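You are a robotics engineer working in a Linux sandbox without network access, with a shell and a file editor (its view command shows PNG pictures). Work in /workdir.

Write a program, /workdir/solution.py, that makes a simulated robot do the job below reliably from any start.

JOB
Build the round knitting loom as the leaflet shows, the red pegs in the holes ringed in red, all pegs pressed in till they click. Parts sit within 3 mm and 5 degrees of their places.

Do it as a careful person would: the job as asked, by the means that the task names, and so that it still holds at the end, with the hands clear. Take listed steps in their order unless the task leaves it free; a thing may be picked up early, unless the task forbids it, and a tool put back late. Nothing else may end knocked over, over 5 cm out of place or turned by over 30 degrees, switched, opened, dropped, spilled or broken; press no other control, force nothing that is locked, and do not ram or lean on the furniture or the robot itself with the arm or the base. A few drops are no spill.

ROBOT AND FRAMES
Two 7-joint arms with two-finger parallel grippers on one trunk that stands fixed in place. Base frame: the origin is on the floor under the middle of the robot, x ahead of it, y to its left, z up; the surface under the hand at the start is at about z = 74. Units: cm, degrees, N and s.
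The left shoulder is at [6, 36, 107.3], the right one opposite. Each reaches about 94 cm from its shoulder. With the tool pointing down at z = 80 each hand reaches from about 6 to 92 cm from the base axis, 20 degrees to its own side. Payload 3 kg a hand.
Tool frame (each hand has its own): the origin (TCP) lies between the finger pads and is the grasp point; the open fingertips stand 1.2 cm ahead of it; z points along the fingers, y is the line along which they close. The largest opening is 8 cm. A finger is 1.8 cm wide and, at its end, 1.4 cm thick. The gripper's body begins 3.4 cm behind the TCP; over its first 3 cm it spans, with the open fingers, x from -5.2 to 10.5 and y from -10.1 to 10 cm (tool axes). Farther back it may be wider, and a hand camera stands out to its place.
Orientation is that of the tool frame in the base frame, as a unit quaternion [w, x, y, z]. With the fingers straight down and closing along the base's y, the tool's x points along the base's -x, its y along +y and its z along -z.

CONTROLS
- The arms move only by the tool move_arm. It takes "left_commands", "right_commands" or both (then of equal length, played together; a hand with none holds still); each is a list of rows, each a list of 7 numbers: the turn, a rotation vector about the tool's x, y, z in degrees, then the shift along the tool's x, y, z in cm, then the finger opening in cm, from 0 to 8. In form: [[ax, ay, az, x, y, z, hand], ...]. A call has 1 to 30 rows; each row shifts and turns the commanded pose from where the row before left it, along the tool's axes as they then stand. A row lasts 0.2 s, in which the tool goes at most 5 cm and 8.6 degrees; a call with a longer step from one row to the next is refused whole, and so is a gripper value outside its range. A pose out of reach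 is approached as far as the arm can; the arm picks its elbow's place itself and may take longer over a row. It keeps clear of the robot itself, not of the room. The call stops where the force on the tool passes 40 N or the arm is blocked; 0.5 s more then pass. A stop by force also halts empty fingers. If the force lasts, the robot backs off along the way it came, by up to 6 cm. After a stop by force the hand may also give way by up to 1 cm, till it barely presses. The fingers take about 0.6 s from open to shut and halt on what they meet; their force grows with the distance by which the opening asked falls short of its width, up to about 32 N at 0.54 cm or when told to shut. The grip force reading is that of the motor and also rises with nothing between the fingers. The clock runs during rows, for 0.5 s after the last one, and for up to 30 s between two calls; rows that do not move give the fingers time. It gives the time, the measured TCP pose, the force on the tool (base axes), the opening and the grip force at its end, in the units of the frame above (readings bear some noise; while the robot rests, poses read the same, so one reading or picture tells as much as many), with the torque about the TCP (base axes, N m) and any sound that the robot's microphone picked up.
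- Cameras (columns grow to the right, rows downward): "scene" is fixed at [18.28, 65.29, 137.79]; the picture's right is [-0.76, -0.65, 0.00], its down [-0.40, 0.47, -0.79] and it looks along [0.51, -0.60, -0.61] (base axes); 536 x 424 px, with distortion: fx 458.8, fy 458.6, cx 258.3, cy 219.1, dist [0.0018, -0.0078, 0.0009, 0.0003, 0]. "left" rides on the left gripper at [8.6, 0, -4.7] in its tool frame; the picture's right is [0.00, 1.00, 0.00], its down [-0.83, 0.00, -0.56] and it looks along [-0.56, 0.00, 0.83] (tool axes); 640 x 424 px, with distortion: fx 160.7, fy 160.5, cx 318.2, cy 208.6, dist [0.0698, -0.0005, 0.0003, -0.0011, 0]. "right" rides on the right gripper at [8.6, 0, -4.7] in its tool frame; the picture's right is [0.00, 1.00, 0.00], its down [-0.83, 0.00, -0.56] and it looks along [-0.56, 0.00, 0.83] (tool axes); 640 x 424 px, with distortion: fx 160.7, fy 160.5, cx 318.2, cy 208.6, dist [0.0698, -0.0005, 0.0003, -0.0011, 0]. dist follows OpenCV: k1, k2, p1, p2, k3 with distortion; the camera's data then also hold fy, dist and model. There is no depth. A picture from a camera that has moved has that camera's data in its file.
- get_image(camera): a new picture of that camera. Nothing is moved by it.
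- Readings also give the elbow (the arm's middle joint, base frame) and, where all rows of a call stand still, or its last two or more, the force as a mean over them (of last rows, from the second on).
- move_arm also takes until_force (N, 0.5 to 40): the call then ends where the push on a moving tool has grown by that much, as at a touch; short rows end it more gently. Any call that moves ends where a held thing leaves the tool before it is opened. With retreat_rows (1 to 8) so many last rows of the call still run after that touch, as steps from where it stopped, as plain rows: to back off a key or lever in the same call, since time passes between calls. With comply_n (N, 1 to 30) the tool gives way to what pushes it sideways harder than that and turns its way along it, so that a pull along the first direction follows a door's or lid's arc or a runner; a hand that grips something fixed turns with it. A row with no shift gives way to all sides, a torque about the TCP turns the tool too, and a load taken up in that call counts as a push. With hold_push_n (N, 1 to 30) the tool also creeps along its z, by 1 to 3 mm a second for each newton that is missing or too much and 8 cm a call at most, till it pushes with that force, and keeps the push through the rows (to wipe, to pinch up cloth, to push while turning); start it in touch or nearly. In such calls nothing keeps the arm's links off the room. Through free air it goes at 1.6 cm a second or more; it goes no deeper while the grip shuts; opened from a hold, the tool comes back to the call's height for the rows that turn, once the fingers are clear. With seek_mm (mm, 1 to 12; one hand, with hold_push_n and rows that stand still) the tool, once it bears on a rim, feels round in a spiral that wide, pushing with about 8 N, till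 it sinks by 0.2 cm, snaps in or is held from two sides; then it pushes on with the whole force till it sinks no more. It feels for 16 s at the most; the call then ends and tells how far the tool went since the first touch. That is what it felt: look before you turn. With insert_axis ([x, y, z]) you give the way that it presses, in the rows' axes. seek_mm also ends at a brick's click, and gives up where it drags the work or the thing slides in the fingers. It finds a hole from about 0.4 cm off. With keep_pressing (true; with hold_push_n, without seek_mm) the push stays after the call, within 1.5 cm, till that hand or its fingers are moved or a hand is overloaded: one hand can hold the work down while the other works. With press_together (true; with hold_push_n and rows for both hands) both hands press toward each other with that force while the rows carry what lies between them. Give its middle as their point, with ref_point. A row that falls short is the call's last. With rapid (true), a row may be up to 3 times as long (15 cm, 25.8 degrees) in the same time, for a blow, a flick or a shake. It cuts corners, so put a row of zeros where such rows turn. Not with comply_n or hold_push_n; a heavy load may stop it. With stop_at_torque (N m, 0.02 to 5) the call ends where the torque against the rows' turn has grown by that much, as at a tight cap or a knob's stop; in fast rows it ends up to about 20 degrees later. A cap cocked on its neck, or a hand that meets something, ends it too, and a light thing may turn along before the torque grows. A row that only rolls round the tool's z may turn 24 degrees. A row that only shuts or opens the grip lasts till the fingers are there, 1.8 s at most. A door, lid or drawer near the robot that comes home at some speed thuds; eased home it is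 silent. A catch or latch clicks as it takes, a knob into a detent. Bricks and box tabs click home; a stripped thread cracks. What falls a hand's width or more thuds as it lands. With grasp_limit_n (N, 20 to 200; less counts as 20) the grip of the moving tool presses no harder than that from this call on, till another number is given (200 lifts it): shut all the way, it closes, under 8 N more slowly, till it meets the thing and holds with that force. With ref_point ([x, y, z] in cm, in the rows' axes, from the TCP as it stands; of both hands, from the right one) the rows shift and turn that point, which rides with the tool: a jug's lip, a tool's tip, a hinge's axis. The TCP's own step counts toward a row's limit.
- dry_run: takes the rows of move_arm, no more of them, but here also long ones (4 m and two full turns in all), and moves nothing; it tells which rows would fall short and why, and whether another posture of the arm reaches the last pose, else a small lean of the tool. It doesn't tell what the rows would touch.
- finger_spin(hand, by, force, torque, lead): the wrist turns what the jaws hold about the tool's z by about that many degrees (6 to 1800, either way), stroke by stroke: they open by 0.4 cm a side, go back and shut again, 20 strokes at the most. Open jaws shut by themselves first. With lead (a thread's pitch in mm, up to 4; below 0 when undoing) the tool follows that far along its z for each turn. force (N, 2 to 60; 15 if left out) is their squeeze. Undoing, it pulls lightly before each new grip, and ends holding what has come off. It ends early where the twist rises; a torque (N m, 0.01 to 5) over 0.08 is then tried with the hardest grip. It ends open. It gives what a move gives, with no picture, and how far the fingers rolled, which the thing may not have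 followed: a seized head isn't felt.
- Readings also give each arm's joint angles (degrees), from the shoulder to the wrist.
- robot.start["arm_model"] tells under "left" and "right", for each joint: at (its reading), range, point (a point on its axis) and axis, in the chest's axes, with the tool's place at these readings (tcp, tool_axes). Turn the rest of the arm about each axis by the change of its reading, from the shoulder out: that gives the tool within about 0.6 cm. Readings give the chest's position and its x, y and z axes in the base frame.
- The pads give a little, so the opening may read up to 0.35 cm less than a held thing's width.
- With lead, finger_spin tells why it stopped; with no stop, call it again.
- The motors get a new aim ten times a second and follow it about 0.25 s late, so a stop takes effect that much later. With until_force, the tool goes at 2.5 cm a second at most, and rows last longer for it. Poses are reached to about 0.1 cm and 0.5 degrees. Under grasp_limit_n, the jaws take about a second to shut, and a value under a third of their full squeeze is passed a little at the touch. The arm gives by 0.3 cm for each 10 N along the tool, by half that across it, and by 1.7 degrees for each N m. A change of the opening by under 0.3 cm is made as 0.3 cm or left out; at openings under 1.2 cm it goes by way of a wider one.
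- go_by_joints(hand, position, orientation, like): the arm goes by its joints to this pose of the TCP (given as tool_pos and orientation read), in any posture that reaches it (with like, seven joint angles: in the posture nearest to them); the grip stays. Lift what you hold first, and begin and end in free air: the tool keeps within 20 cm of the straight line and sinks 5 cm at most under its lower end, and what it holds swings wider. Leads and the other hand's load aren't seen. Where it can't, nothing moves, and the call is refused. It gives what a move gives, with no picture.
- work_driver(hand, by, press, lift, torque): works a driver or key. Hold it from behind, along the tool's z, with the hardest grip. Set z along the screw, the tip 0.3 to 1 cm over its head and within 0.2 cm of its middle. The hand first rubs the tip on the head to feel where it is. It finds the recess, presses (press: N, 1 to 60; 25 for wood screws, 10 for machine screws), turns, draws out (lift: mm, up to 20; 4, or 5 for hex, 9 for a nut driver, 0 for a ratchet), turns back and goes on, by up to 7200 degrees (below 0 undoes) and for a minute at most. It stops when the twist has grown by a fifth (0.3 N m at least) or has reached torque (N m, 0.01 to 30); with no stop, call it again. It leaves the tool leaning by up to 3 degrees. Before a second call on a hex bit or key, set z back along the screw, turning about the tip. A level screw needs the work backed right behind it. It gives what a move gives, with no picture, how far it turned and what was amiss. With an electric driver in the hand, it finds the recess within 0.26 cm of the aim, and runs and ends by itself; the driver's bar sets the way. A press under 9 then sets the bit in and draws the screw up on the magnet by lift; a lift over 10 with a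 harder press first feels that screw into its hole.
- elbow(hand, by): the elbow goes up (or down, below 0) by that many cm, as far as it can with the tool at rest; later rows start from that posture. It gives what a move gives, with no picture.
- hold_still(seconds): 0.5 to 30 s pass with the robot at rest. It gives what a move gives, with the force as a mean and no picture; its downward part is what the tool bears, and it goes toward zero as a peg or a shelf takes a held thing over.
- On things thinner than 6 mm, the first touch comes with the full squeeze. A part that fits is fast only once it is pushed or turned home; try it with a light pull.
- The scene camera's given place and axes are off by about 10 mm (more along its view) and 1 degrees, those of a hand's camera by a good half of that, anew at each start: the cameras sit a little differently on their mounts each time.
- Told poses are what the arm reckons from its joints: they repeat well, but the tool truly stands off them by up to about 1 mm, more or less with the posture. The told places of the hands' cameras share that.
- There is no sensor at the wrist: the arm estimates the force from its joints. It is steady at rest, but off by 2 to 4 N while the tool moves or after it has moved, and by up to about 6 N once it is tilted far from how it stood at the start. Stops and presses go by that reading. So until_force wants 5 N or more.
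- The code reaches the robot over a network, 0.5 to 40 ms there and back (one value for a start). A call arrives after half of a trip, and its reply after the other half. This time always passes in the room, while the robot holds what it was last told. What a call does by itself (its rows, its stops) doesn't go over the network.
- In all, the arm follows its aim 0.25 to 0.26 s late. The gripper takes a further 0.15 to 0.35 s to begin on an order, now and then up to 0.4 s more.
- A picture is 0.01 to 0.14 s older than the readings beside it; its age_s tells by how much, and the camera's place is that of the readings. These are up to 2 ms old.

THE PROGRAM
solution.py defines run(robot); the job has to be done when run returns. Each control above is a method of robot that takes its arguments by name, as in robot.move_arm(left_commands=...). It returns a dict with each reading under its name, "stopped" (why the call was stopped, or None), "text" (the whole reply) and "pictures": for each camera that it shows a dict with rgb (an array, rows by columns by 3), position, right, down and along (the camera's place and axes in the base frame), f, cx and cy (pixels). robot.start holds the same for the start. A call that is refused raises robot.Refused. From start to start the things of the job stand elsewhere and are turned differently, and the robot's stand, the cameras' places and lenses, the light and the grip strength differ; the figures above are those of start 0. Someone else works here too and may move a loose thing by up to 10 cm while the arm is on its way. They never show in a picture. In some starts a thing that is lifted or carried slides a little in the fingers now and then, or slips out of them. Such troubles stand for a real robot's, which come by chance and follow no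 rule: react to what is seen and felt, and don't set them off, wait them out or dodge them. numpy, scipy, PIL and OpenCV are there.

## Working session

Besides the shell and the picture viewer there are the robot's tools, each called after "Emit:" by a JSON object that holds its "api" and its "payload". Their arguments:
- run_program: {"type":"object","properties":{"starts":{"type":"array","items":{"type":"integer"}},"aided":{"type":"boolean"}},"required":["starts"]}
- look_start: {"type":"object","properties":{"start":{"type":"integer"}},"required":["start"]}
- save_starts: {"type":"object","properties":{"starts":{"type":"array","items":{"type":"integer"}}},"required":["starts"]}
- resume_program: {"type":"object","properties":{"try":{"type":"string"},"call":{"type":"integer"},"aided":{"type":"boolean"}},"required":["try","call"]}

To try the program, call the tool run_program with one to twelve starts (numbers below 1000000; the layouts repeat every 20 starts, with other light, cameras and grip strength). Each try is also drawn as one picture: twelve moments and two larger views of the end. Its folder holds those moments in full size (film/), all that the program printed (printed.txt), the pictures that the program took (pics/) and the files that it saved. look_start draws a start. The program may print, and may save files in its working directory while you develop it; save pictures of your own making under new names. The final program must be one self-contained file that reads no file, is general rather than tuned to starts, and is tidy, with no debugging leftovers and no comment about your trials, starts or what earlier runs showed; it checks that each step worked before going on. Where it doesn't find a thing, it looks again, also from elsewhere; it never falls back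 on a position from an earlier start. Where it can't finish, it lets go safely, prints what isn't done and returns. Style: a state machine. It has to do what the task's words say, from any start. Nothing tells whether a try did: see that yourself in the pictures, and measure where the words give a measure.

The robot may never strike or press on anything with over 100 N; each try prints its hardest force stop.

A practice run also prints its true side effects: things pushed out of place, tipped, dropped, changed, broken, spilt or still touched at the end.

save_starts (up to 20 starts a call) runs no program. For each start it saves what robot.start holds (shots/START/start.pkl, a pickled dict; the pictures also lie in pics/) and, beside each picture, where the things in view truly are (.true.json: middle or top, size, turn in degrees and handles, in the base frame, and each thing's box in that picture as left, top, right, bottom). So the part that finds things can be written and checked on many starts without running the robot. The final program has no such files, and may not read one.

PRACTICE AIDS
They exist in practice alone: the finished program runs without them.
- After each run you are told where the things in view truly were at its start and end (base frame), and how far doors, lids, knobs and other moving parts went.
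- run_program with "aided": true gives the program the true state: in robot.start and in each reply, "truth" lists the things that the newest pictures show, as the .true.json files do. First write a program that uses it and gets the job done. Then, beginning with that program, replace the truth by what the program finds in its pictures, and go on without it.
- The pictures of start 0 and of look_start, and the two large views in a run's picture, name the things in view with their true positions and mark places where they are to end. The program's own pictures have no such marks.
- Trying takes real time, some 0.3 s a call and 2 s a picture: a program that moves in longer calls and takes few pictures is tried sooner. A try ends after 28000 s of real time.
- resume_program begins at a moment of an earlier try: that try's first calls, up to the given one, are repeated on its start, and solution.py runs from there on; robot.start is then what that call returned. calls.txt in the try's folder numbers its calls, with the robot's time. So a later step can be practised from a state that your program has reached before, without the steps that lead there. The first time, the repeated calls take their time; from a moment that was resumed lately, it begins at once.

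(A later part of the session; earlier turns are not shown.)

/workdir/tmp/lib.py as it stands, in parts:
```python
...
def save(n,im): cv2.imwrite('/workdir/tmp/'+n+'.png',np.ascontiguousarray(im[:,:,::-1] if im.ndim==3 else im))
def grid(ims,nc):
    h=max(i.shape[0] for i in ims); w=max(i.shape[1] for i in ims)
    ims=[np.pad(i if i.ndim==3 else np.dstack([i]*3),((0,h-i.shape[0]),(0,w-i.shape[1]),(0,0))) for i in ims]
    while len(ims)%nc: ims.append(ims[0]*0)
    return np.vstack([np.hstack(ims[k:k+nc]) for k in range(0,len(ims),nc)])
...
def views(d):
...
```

View /workdir/tmp/o.png

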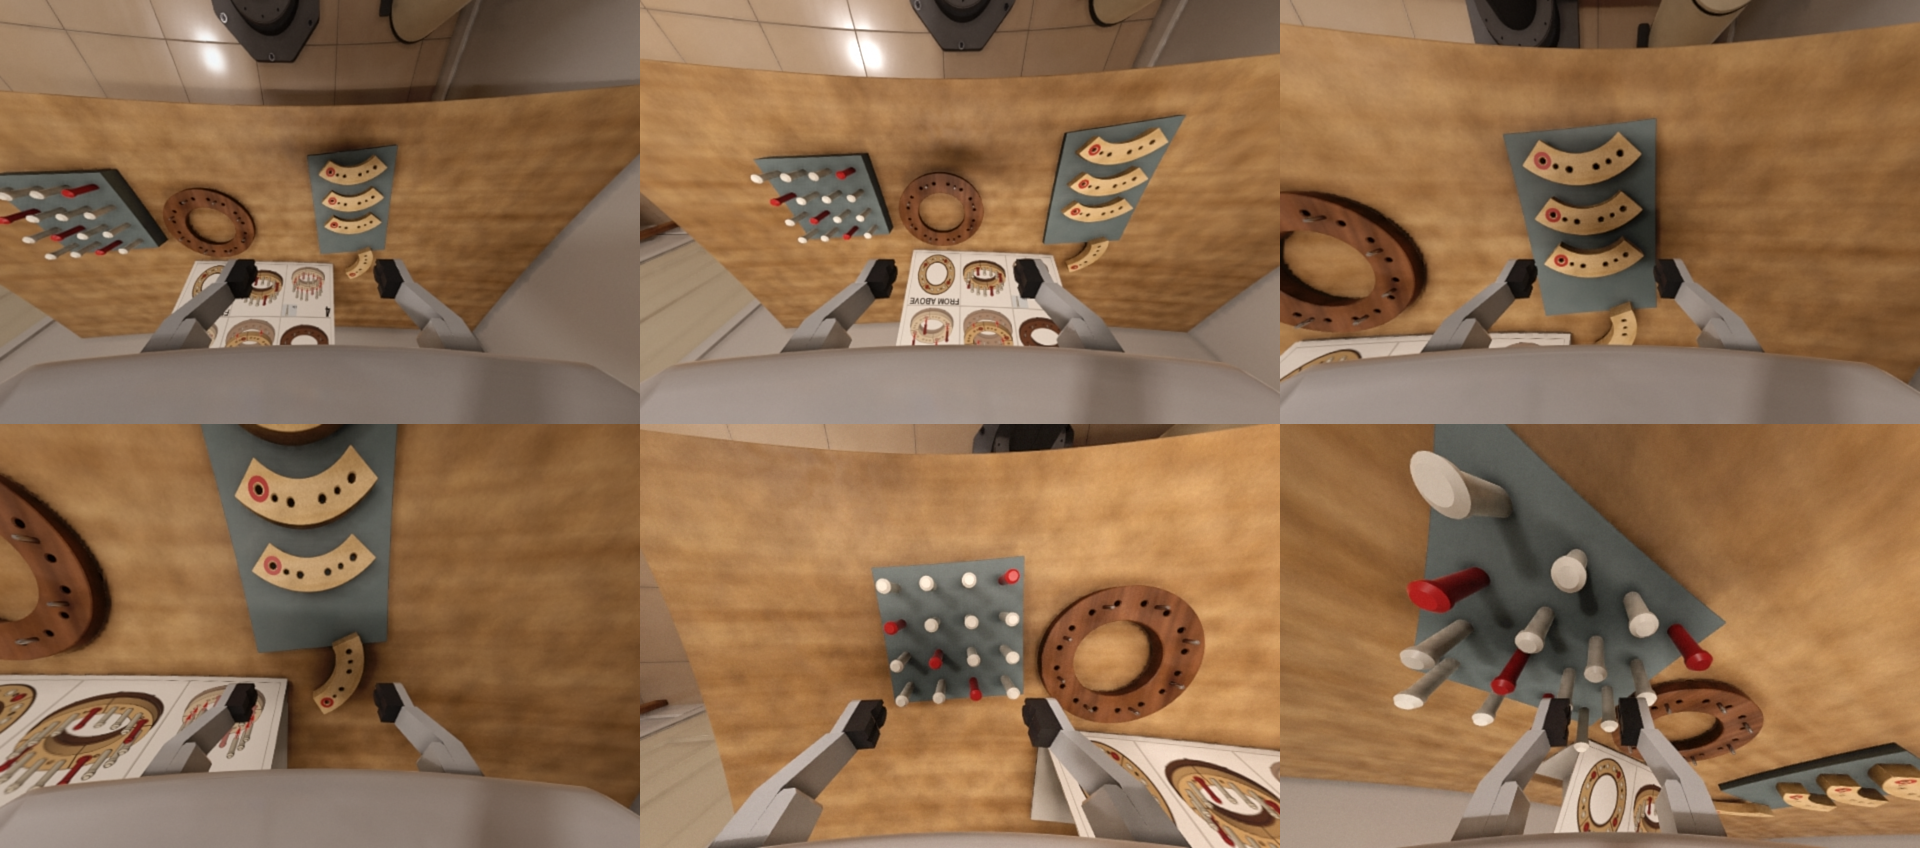

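```bash
cd /workdir && ls -la . src dev tmp runs && cat src/*.py
```

```text
.:
total 52
drwxr-xr-x  9 agent agent  4096 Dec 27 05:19 .
drwxr-xr-x 22 root  root   4096 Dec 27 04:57 ..
drwxr-xr-x  2 agent agent  4096 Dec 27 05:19 dev
drwxr-xr-x  2 agent agent  4096 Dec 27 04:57 pics
drwxr-xr-x 10 agent agent  4096 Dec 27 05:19 runs
drwxr-xr-x 22 agent agent  4096 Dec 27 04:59 shots
-rw-r--r--  1 agent agent 10935 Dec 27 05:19 solution.py
drwxr-xr-x  2 agent agent  4096 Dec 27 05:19 src
drwxr-xr-x  3 agent agent  4096 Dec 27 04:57 start0
drwxr-xr-x  2 agent agent  4096 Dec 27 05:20 tmp

dev:
total 40
drwxr-xr-x 2 agent agent 4096 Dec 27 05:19 .
drwxr-xr-x 9 agent agent 4096 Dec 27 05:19 ..
-rw-r--r-- 1 agent agent 2931 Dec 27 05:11 base.py
-rw-r--r-- 1 agent agent 1812 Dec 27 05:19 collect.py
-rw-r--r-- 1 agent agent 1550 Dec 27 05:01 exp1.py
-rw-r--r-- 1 agent agent 2658 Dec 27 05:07 exp2.py
-rw-r--r-- 1 agent agent  901 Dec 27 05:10 exp3.py
-rw-r--r-- 1 agent agent 2096 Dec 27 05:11 exp4.py
-rw-r--r-- 1 agent agent 1347 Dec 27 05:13 exp5.py
-rw-r--r-- 1 agent agent  851 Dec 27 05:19 rec.py

runs:
total 40
drwxr-xr-x 10 agent agent 4096 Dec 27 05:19 .
drwxr-xr-x  9 agent agent 4096 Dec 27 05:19 ..
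drwxr-xr-x  4 agent agent 4096 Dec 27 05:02 002_start0
drwxr-xr-x  4 agent agent 4096 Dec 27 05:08 003_start0
drwxr-xr-x  4 agent agent 4096 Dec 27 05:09 004_start0
drwxr-xr-x  4 agent agent 4096 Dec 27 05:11 005_start0
drwxr-xr-x  4 agent agent 4096 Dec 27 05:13 006_start0
drwxr-xr-x  4 agent agent 4096 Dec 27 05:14 007_start0
drwxr-xr-x  4 agent agent 4096 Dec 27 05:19 008_start21
drwxr-xr-x  4 agent agent 4096 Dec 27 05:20 008_start23

src:
total 24
drwxr-xr-x 2 agent agent 4096 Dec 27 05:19 .
drwxr-xr-x 9 agent agent 4096 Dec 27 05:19 ..
-rw-r--r-- 1 agent agent  728 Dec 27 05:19 a_head.py
-rw-r--r-- 1 agent agent 1944 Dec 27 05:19 b_geom.py
-rw-r--r-- 1 agent agent 1630 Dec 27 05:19 c_view.py
-rw-r--r-- 1 agent agent 3970 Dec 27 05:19 e_arm.py

tmp:
total 19760
drwxr-xr-x 2 agent agent    4096 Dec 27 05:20 .
drwxr-xr-x 9 agent agent    4096 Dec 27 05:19 ..
-rw-r--r-- 1 agent agent    8272 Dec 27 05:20 S.py
-rw-r--r-- 1 agent agent    1352 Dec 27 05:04 ba1.py
-rw-r--r-- 1 agent agent     942 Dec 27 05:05 ba2.py
-rw-r--r-- 1 agent agent    1659 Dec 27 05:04 cam.py
-rw-r--r-- 1 agent agent     176 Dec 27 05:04 fix0.npy
-rw-r--r-- 1 agent agent     707 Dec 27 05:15 grain.py
-rw-r--r-- 1 agent agent     896 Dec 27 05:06 lay.py
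-rw-r--r-- 1 agent agent 1278237 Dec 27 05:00 leaf0.png
-rw-r--r-- 1 agent agent    2211 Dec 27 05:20 lib.py
-rw-r--r-- 1 agent agent 2083047 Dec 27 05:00 m0.png
-rw-r--r-- 1 agent agent 2073217 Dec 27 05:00 m12.png
-rw-r--r-- 1 agent agent  722034 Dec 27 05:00 m18.png
-rw-r--r-- 1 agent agent 2150829 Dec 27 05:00 m6.png
-rw-r--r-- 1 agent agent 3611957 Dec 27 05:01 ml.png
-rw-r--r-- 1 agent agent     580 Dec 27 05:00 mont.py
-rw-r--r-- 1 agent agent     265 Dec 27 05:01 mont2.py
-rw-r--r-- 1 agent agent     878 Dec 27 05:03 mounts.py
-rw-r--r-- 1 agent agent 1942925 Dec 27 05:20 o.png
-rw-r--r-- 1 agent agent  725386 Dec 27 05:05 o2.png
-rw-r--r-- 1 agent agent 1609161 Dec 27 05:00 s0.png
-rw-r--r-- 1 agent agent    1279 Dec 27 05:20 t.py
-rw-r--r-- 1 agent agent     890 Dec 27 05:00 tr.py
-rw-r--r-- 1 agent agent 3932661 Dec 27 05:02 v.png
-rw-r--r-- 1 agent agent     616 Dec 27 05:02 v.py
-rw-r--r-- 1 agent agent     501 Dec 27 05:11 z.py
"""Builds the round knitting loom: base ring, four quarter rims, red pegs, white pegs.

Units are cm, degrees and N. Poses are 4x4 matrices in the robot's base frame.
"""
import itertools
import math

import cv2
import numpy as np
from scipy.optimize import least_squares
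from scipy.spatial.transform import Rotation

# The room.
TABLE_Z = 74.0
MAT_Z = TABLE_Z + 1.2

# The robot.
SHOULDER = {"left": np.array([6.0, 36.0, 107.3]), "right": np.array([6.0, -36.0, 107.3])}
TWIST_RANGE = {"left": (-209.0, 119.0), "right": (-119.0, 209.0)}
ARM_LENGTH = 71.9
WRIST_ALONG, WRIST_ASIDE = 20.7, 8.8
CAMERA_PLACE = np.array([8.56, 0.0, -4.67])
CAMERA_TILT = 34.2
UP = np.array([0.0, 0.0, 1.0])
POINT_DOWN = np.diag([-1.0, 1.0, -1.0])


# ---------------------------------------------------------------- geometry

def turn(vector):
    """Rotation matrix of a rotation vector in degrees."""
    return Rotation.from_rotvec(np.array(vector, float), degrees=True).as_matrix()


def turn_vector(matrix):
    return Rotation.from_matrix(matrix[:3, :3]).as_rotvec(degrees=True)


def frame(place=(0, 0, 0), axes=None):
    pose = np.eye(4)
    pose[:3, 3] = place
    if axes is not None:
        pose[:3, :3] = axes
    return pose


def level(x, y, z, yaw):
    return frame((x, y, z), turn((0, 0, yaw)))


def shifted(pose, by):
    return frame(pose[:3, 3] + np.asarray(by, float), pose[:3, :3])


def nudged(pose, step):
    """The pose moved by (x, y, z, turn about x, y, z) in its own axes."""
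    return pose @ frame(step[:3], turn(step[3:]))


def inverse(pose):
    return frame(-pose[:3, :3].T @ pose[:3, 3], pose[:3, :3].T)


def carry(pose, points):
    return np.asarray(points, float) @ pose[:3, :3].T + pose[:3, 3]


def polar(radius, angle, z=0.0):
    radius, angle, z = np.broadcast_arrays(radius, np.radians(angle), z)
    return np.stack([radius * np.cos(angle), radius * np.sin(angle), z], -1).astype(float)


def bearing(vector):
    return math.degrees(math.atan2(vector[1], vector[0]))


def wrap(angle, period=360.0):
    return (angle + period / 2) % period - period / 2


def norm(vector):
    return np.linalg.norm(vector, axis=-1)


def swing(start, end):
    """The shortest rotation vector that takes one unit vector to another."""
    axis = np.cross(start, end)
    return axis / max(norm(axis), 1e-9) * math.degrees(math.atan2(norm(axis), np.dot(start, end)))


def tool_axes(yaw, lean=0.0):
    """Fingers down, turned by yaw; a positive lean lifts the camera's side."""
    return turn((0, 0, yaw)) @ POINT_DOWN @ turn((0, lean, 0))


def tilt_and_yaw(pose):
    tilt = swing(-UP, pose[:3, 2])
    return tilt, bearing(turn(-tilt) @ -pose[:3, 0])


# ---------------------------------------------------------------- pictures

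class View:
    """A picture from a hand camera, with the tool pose at which it was taken."""

    def __init__(self, picture, tool_place, gap, mount):
        self.rgb = np.ascontiguousarray(picture["rgb"][..., :3])
        self.lens = np.array([[picture["f"], 0, picture["cx"]],
                              [0, picture.get("fy", picture["f"]), picture["cy"]], [0, 0, 1]], float)
        self.dist = np.array(picture.get("dist", np.zeros(5)), float)
        axes = Rotation.from_matrix(np.array([picture["right"], picture["down"], picture["along"]]).T).as_matrix()
        self.seat = frame(CAMERA_PLACE, turn((0, -CAMERA_TILT, 0)) @ turn((0, 0, 90)))
        self.tool = frame(tool_place, axes @ self.seat[:3, :3].T)
        self.gap = gap
        self.remount(mount)

    def remount(self, mount):
        self.camera = nudged(self.tool @ self.seat, mount)
        self.eye = self.camera[:3, 3]

    def project(self, points):
        local = (np.asarray(points, float) - self.eye) @ self.camera[:3, :3]
        depth = np.maximum(local[..., 2], 1e-3)
        x, y = local[..., 0] / depth, local[..., 1] / depth
        k1, k2, p1, p2, k3 = self.dist
        r2 = np.minimum(x * x + y * y, 16.0)
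        gain = 1 + r2 * (k1 + r2 * (k2 + r2 * k3))
        far = r2 >= 16.0
        u = np.where(far, 99.0, x * gain + 2 * p1 * x * y + p2 * (r2 + 2 * x * x))
        v = np.where(far, 99.0, y * gain + p1 * (r2 + 2 * y * y) + 2 * p2 * x * y)
        return np.stack([self.lens[0, 0] * u + self.lens[0, 2], self.lens[1, 1] * v + self.lens[1, 2]], -1)


# ---------------------------------------------------------------- arms

def spare_reach(side, pose):
    """How much farther the arm could stretch at this tool pose."""
    flange = pose[:3, 3] - WRIST_ALONG * pose[:3, 2] - SHOULDER[side]
    along = flange @ pose[:3, 2]
    aside = math.sqrt(max(flange @ flange - along ** 2, 0.0))
    return ARM_LENGTH - math.hypot(along, aside - WRIST_ASIDE)


def twist_of(side, pose, near=None):
    """The tool's yaw against the arm's heading, unwrapped into the wrist's range."""
    if near is None:
        near = sum(TWIST_RANGE[side]) / 2
    heading = bearing(pose[:3, 3] - WRIST_ALONG * pose[:3, 2] - SHOULDER[side])
    return near + wrap(tilt_and_yaw(pose)[1] - heading - near)


def spare_twist(side, pose):
    low, high = TWIST_RANGE[side]
    twist = twist_of(side, pose)
    return min(twist - low, high - twist)


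class Arm:
    """One arm with its gripper and camera; keeps track of the commanded pose."""

    def __init__(self, robot, side):
        self.robot, self.side = robot, side
        self.mount = np.zeros(6)
        self.calibrated = False
        self.read(robot.start)
        self.aim = self.pose
        self.opening = min(self.gap, 8.0)

    def read(self, reply):
        w, x, y, z = reply[f"{self.side}_orientation"]
        self.pose = frame(reply[f"{self.side}_tool_pos"], Rotation.from_quat([x, y, z, w]).as_matrix())
        self.gap = reply[f"{self.side}_finger_gap"]
        self.force = np.array(reply[f"{self.side}_ft_force"], float)
        self.stopped = reply.get("stopped")
        self.heard = str(reply.get("heard") or "")

    def look(self):
        picture = self.robot.get_image(camera=self.side)["pictures"][self.side]
        return View(picture, self.pose[:3, 3], self.gap, self.mount)

    def send(self, rows, **options):
        """Plays rows; tells whether they ran to their end."""
        for first in range(0, len(rows), 30):
            part = [[*map(float, row), float(self.opening)] for row in rows[first:first + 30]]
            self.read(self.robot.move_arm(**{f"{self.side}_commands": part}, **options))
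            if self.stopped:
                self.aim = self.pose
                return False
        return True

    def path(self, start, end, pace):
        """Poses along a straight line, with the wrist turning the way that its range allows."""
        (tilt0, yaw0), (tilt1, yaw1) = tilt_and_yaw(start), tilt_and_yaw(end)
        twist = twist_of(self.side, end) - twist_of(self.side, start)
        spin = twist + wrap(yaw1 - yaw0 - twist)
        shift = end[:3, 3] - start[:3, 3]
        count = max(1, math.ceil(norm(shift) / pace), math.ceil(math.hypot(spin, norm(tilt1 - tilt0)) / 7.5))
        return [frame(start[:3, 3] + s * shift, turn(tilt0 + s * (tilt1 - tilt0)) @ tool_axes(yaw0 + s * spin))
                for s in np.arange(1, count + 1) / count]

    def rows_through(self, poses, pace):
        rows, at = [], self.aim
        for pose in poses:
            for following in self.path(at, pose, pace):
                step = inverse(at) @ following
                rows.append([*turn_vector(step), *step[:3, 3]])
                at = following
            rows.append([0.0] * 6)
        return rows

    def move(self, *poses, pace=4.0, opening=None, **options):
        """Moves through the poses; tells whether the tool got to the last one."""
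        if opening is not None:
            self.opening = opening
        if not self.send(self.rows_through(poses, pace), **options):
            return False
        miss = inverse(poses[-1]) @ self.pose
        arrived = norm(miss[:3, 3]) < 0.3 and norm(turn_vector(miss)) < 1.2
        share = 0.25 if arrived else 1.0 if norm(self.force) < 5 else 0.0
        self.aim = nudged(poses[-1], share * np.r_[miss[:3, 3], turn_vector(miss)])
        return arrived

    def grip(self, opening):
        self.opening = opening
        self.send([[0.0] * 6])
        return self.gap
```

```bash
cd /workdir && cat tmp/lib.py dev/rec.py dev/collect.py && cat shots/0/pics/*left.true.json | head -80
```

```text
import sys, pickle, glob, json, numpy as np, cv2, importlib.util, os
np.set_printoptions(precision=2,suppress=True,linewidth=200)
src=''.join(open(f).read() for f in sorted(glob.glob('/workdir/src/*.py')))
open('/workdir/tmp/S.py','w').write(src)
sys.path.insert(0,'/workdir/tmp')
import S
from S import *
def save(n,im): cv2.imwrite('/workdir/tmp/'+n+'.png',np.ascontiguousarray(im[:,:,::-1] if im.ndim==3 else im))
def grid(ims,nc):
    h=max(i.shape[0] for i in ims); w=max(i.shape[1] for i in ims)
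    ims=[np.pad(i if i.ndim==3 else np.dstack([i]*3),((0,h-i.shape[0]),(0,w-i.shape[1]),(0,0))) for i in ims]
    while len(ims)%nc: ims.append(ims[0]*0)
    return np.vstack([np.hstack(ims[k:k+nc]) for k in range(0,len(ims),nc)])
def loadrec(d):
    L=pickle.load(open(f'/workdir/runs/{d}/rec.pkl','rb'))
    for n,kw,r in L:
        for c,p in (r.get('pictures') or {}).items(): p['rgb']=cv2.imdecode(p['rgb'],1)
    return L
def views(d):
    L=loadrec(d); out=[]; last=L[0][2]
    for i,(n,kw,r) in enumerate(L):
        if n=='get_image':
            h=kw['camera']
            if h=='scene': continue
            v=View(r['pictures'][h],last[h+'_tool_pos'],last[h+'_finger_gap'],np.zeros(6)); v.side=h; v.truth=r.get('truth'); v.call=i; v.pic=r['pictures'][h]
            out.append(v)
        elif 't' in r: last=r
    return out
def startview(s,h):
    d=pickle.load(open(f'/workdir/shots/{s}/start.pkl','rb'))
    v=View(d['pictures'][h],d[h+'_tool_pos'],8.0,np.zeros(6)); v.side=h; v.pic=d['pictures'][h]
    th={}
    for c in ('scene','left','right'):
        for t in json.load(open(f'/workdir/shots/{s}/pics/000_{c}.true.json'))['things']: th[(t['name'],tuple(t['centre']))]=t
    v.truth=list(th.values())
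    return v
def named(v,n): return [t for t in v.truth if t['name']==n]
def true_rim(t):
    a=t['yaw']+90; return level(*(np.array(t['centre'])-polar(7.54,a,-0.8)),a)
def zoom(im,f): return cv2.resize(im,None,fx=f,fy=f,interpolation=cv2.INTER_CUBIC)
def dots(im,uv,f=1,col=(0,255,0),r=1,o=(0,0)):
    for u in np.reshape(uv,(-1,2)):
        if np.all(np.abs(u)<5000): cv2.circle(im,(int(round((u[0]-o[0]+.5)*f-.5)),int(round((u[1]-o[1]+.5)*f-.5))),r,col,-1 if r<3 else 1)
    return im


# ---- development recorder (not part of the final program)
import pickle, zlib, traceback
class Rec:
    def __init__(s, robot):
        s._r = robot; s.Refused = robot.Refused; s.start = robot.start; s.log = [('start', {}, robot.start)]
    def __getattr__(s, name):
        f = getattr(s._r, name)
        def call(**kw):
            r = f(**kw)
            s.log.append((name, kw, r))
            return r
        return call
_run = run
def run(robot):
    rec = Rec(robot)
    try:
        _run(rec)
    finally:
        out = []
        for n, kw, r in rec.log:
            r = dict(r)
            if r.get('pictures'):
                r['pictures'] = {c: dict(p, rgb=cv2.imencode('.png', np.ascontiguousarray(p['rgb']))[1]) for c, p in r['pictures'].items()}
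            out.append((n, kw, r))
        pickle.dump(out, open('rec.pkl', 'wb'))
def eye_pose(eye, yaw, lean):
    axes = tool_axes(yaw, lean)
    return frame(np.array(eye) - axes @ CAMERA_PLACE, axes)
def run(robot):
    L, R = Arm(robot, 'left'), Arm(robot, 'right')
    T = robot.start['truth']
    ring = np.array([t['centre'] for t in T if t['name'] == 'loom base ring'][0])
    rims = np.array([t['centre'] for t in T if t['name'] == 'quarter rim'])
    pegs = np.array([t['centre'] for t in T if t['name'] == 'loom peg'])
    def go(a, *p, **k):
        ok = a.move(*p, **k)
        if not ok: print('MISS', a.side, np.round(p[-1][:3, 3], 1), np.round(a.pose[:3, 3], 1), a.stopped, round(spare_reach(a.side, p[-1]), 1))
    go(R, frame((38, -50, 102), tool_axes(-20)))
    go(L, eye_pose((46, 22, 110), 0, 5)); L.look()
    go(L, eye_pose((50, -2, 110), 0, 5)); L.look()
    def calib(a):
        az = bearing(ring - SHOULDER[a.side])
        for dy, lean, back, h in ((0, 25, 4, 19), (60, 5, 11, 15), (-60, 5, 11, 15)):
            go(a, eye_pose(ring * [1, 1, 0] + polar(-back, az + dy, 75.7 + h), az + dy, lean)); a.look()
    calib(L)
    m = rims.mean(0)
    go(L, eye_pose((m[0] - 12, m[1], 96), 0, 18)); L.look()
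    go(L, eye_pose((min(m[0] + 4, 76), m[1], 96), 0, 18)); L.look()
    go(L, frame((38, 52, 102), tool_axes(20)))
    calib(R)
    p = pegs.mean(0) + [0, -2.4, 0]
    go(R, eye_pose((p[0] - 5, p[1], 100), 0, 22)); R.look()
    q = pegs[pegs[:, 0] < pegs[:, 0].min() + 7]
    q = q[int(abs(ring[0] * 10)) % len(q)]
    yaw = [t['yaw'] for t in T if t['name'] == 'loom peg'][0] + 90 + 35
    g = frame((q[0], q[1], 79.2), tool_axes(yaw))
    go(R, shifted(g, (0, 0, 5)), opening=2.8); R.look()
    go(R, g, pace=1.5); R.grip(0); R.look()
    go(R, shifted(g, (0, 0, 7.5)), pace=2); R.look()
    go(R, frame((ring[0] - 6, ring[1] - 6, 86), tool_axes(yaw))); R.look()
{"time_s": 0.0, "things": [{"name": "loom base ring", "centre": [66.0, 5.8, 75.4], "size": [21.6, 21.6, 2.9], "yaw": -121.0, "tilt": 0, "foot_top_z": [74.0, 76.9], "box": [236, 165, 316, 235]}, {"name": "quarter rim", "centre": [54.2, 36.6, 76.0], "size": [14.6, 5.7, 1.6], "yaw": -95.0, "tilt": 0, "foot_top_z": [75.2, 76.8], "box": [370, 146, 437, 175]}, {"name": "quarter rim", "centre": [61.2, 36.0, 76.0], "size": [14.6, 5.7, 1.6], "yaw": -95.0, "tilt": 0, "foot_top_z": [75.2, 76.8], "box": [363, 176, 423, 200]}, {"name": "quarter rim", "centre": [68.2, 35.5, 76.0], "size": [14.6, 5.7, 1.6], "yaw": -95.0, "tilt": 0, "foot_top_z": [75.2, 76.8], "box": [357, 200, 411, 222]}, {"name": "quarter rim", "centre": [82.0, 41.1, 75.7], "size": [14.6, 5.7, 1.6], "yaw": 153.0, "tilt": 8, "foot_top_z": [73.8, 77.5], "box": [376, 230, 411, 258]}, {"name": "loom peg", "centre": [60.9, -16.8, 77.9], "size": [1.6, 1.6, 6.5], "yaw": -93.0, "tilt": 0, "foot_top_z": [74.7, 81.2], "box": [160, 189, 181, 202]}, {"name": "loom peg", "centre": [65.7, -17.1, 77.9], "size": [1.6, 1.6, 6.5], "yaw": -93.0, "tilt": 0, "foot_top_z": [74.7, 81.2],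 "box": [171, 205, 189, 219]}, {"name": "loom peg", "centre": [70.5, -17.4, 77.9], "size": [1.6, 1.6, 6.5], "yaw": -93.0, "tilt": 0, "foot_top_z": [74.7, 81.2], "box": [179, 220, 196, 234]}, {"name": "loom peg", "centre": [75.3, -17.7, 77.9], "size": [1.6, 1.6, 6.5], "yaw": -93.0, "tilt": 0, "foot_top_z": [74.7, 81.2], "box": [187, 233, 202, 247]}, {"name": "loom peg", "centre": [75.0, -22.5, 77.9], "size": [1.6, 1.6, 6.5], "yaw": -93.0, "tilt": 0, "foot_top_z": [74.7, 81.2], "box": [168, 233, 184, 247]}, {"name": "loom peg", "centre": [60.6, -21.6, 77.9], "size": [1.6, 1.6, 6.5], "yaw": -93.0, "tilt": 0, "foot_top_z": [74.7, 81.2], "box": [135, 187, 158, 202]}, {"name": "loom peg", "centre": [65.4, -21.9, 77.9], "size": [1.6, 1.6, 6.5], "yaw": -93.0, "tilt": 0, "foot_top_z": [74.7, 81.2], "box": [148, 205, 168, 218]}, {"name": "loom peg", "centre": [70.2, -22.2, 77.9], "size": [1.6, 1.6, 6.5], "yaw": -93.0, "tilt": 0, "foot_top_z": [74.7, 81.2], "box": [158, 220, 177, 233]}, {"name": "loom peg", "centre": [69.9, -27.0, 77.9], "size": [1.6, 1.6, 6.5], "yaw": -93.0, "tilt": 0, "foot_top_z": [74.7, 81.2], "box": [136, 219, 157, 233]}, {"name": "loom peg", "centre": [74.7, -27.3, 77.9], "size": [1.6, 1.6, 6.5], "yaw": -93.0, "tilt": 0, "foot_top_z": [74.7, 81.2], "box": [146, 232, 165, 246]}, {"name": "loom peg", "centre": [60.3, -26.4, 77.9], "size": [1.6, 1.6, 6.5], "yaw": -93.0, "tilt": 0, "foot_top_z": [74.7, 81.2], "box": [107, 186, 135, 200]}]}
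```

```bash
cd /workdir && cat > tmp/t.py <<'E'
from lib import *
V=views('008_start21')
save('o',grid([v.rgb for v in V[:8]],2))
save('o2',grid([v.rgb for v in V[8:]],2))
E
cd tmp && python t.py
```

```text
(no output)
```

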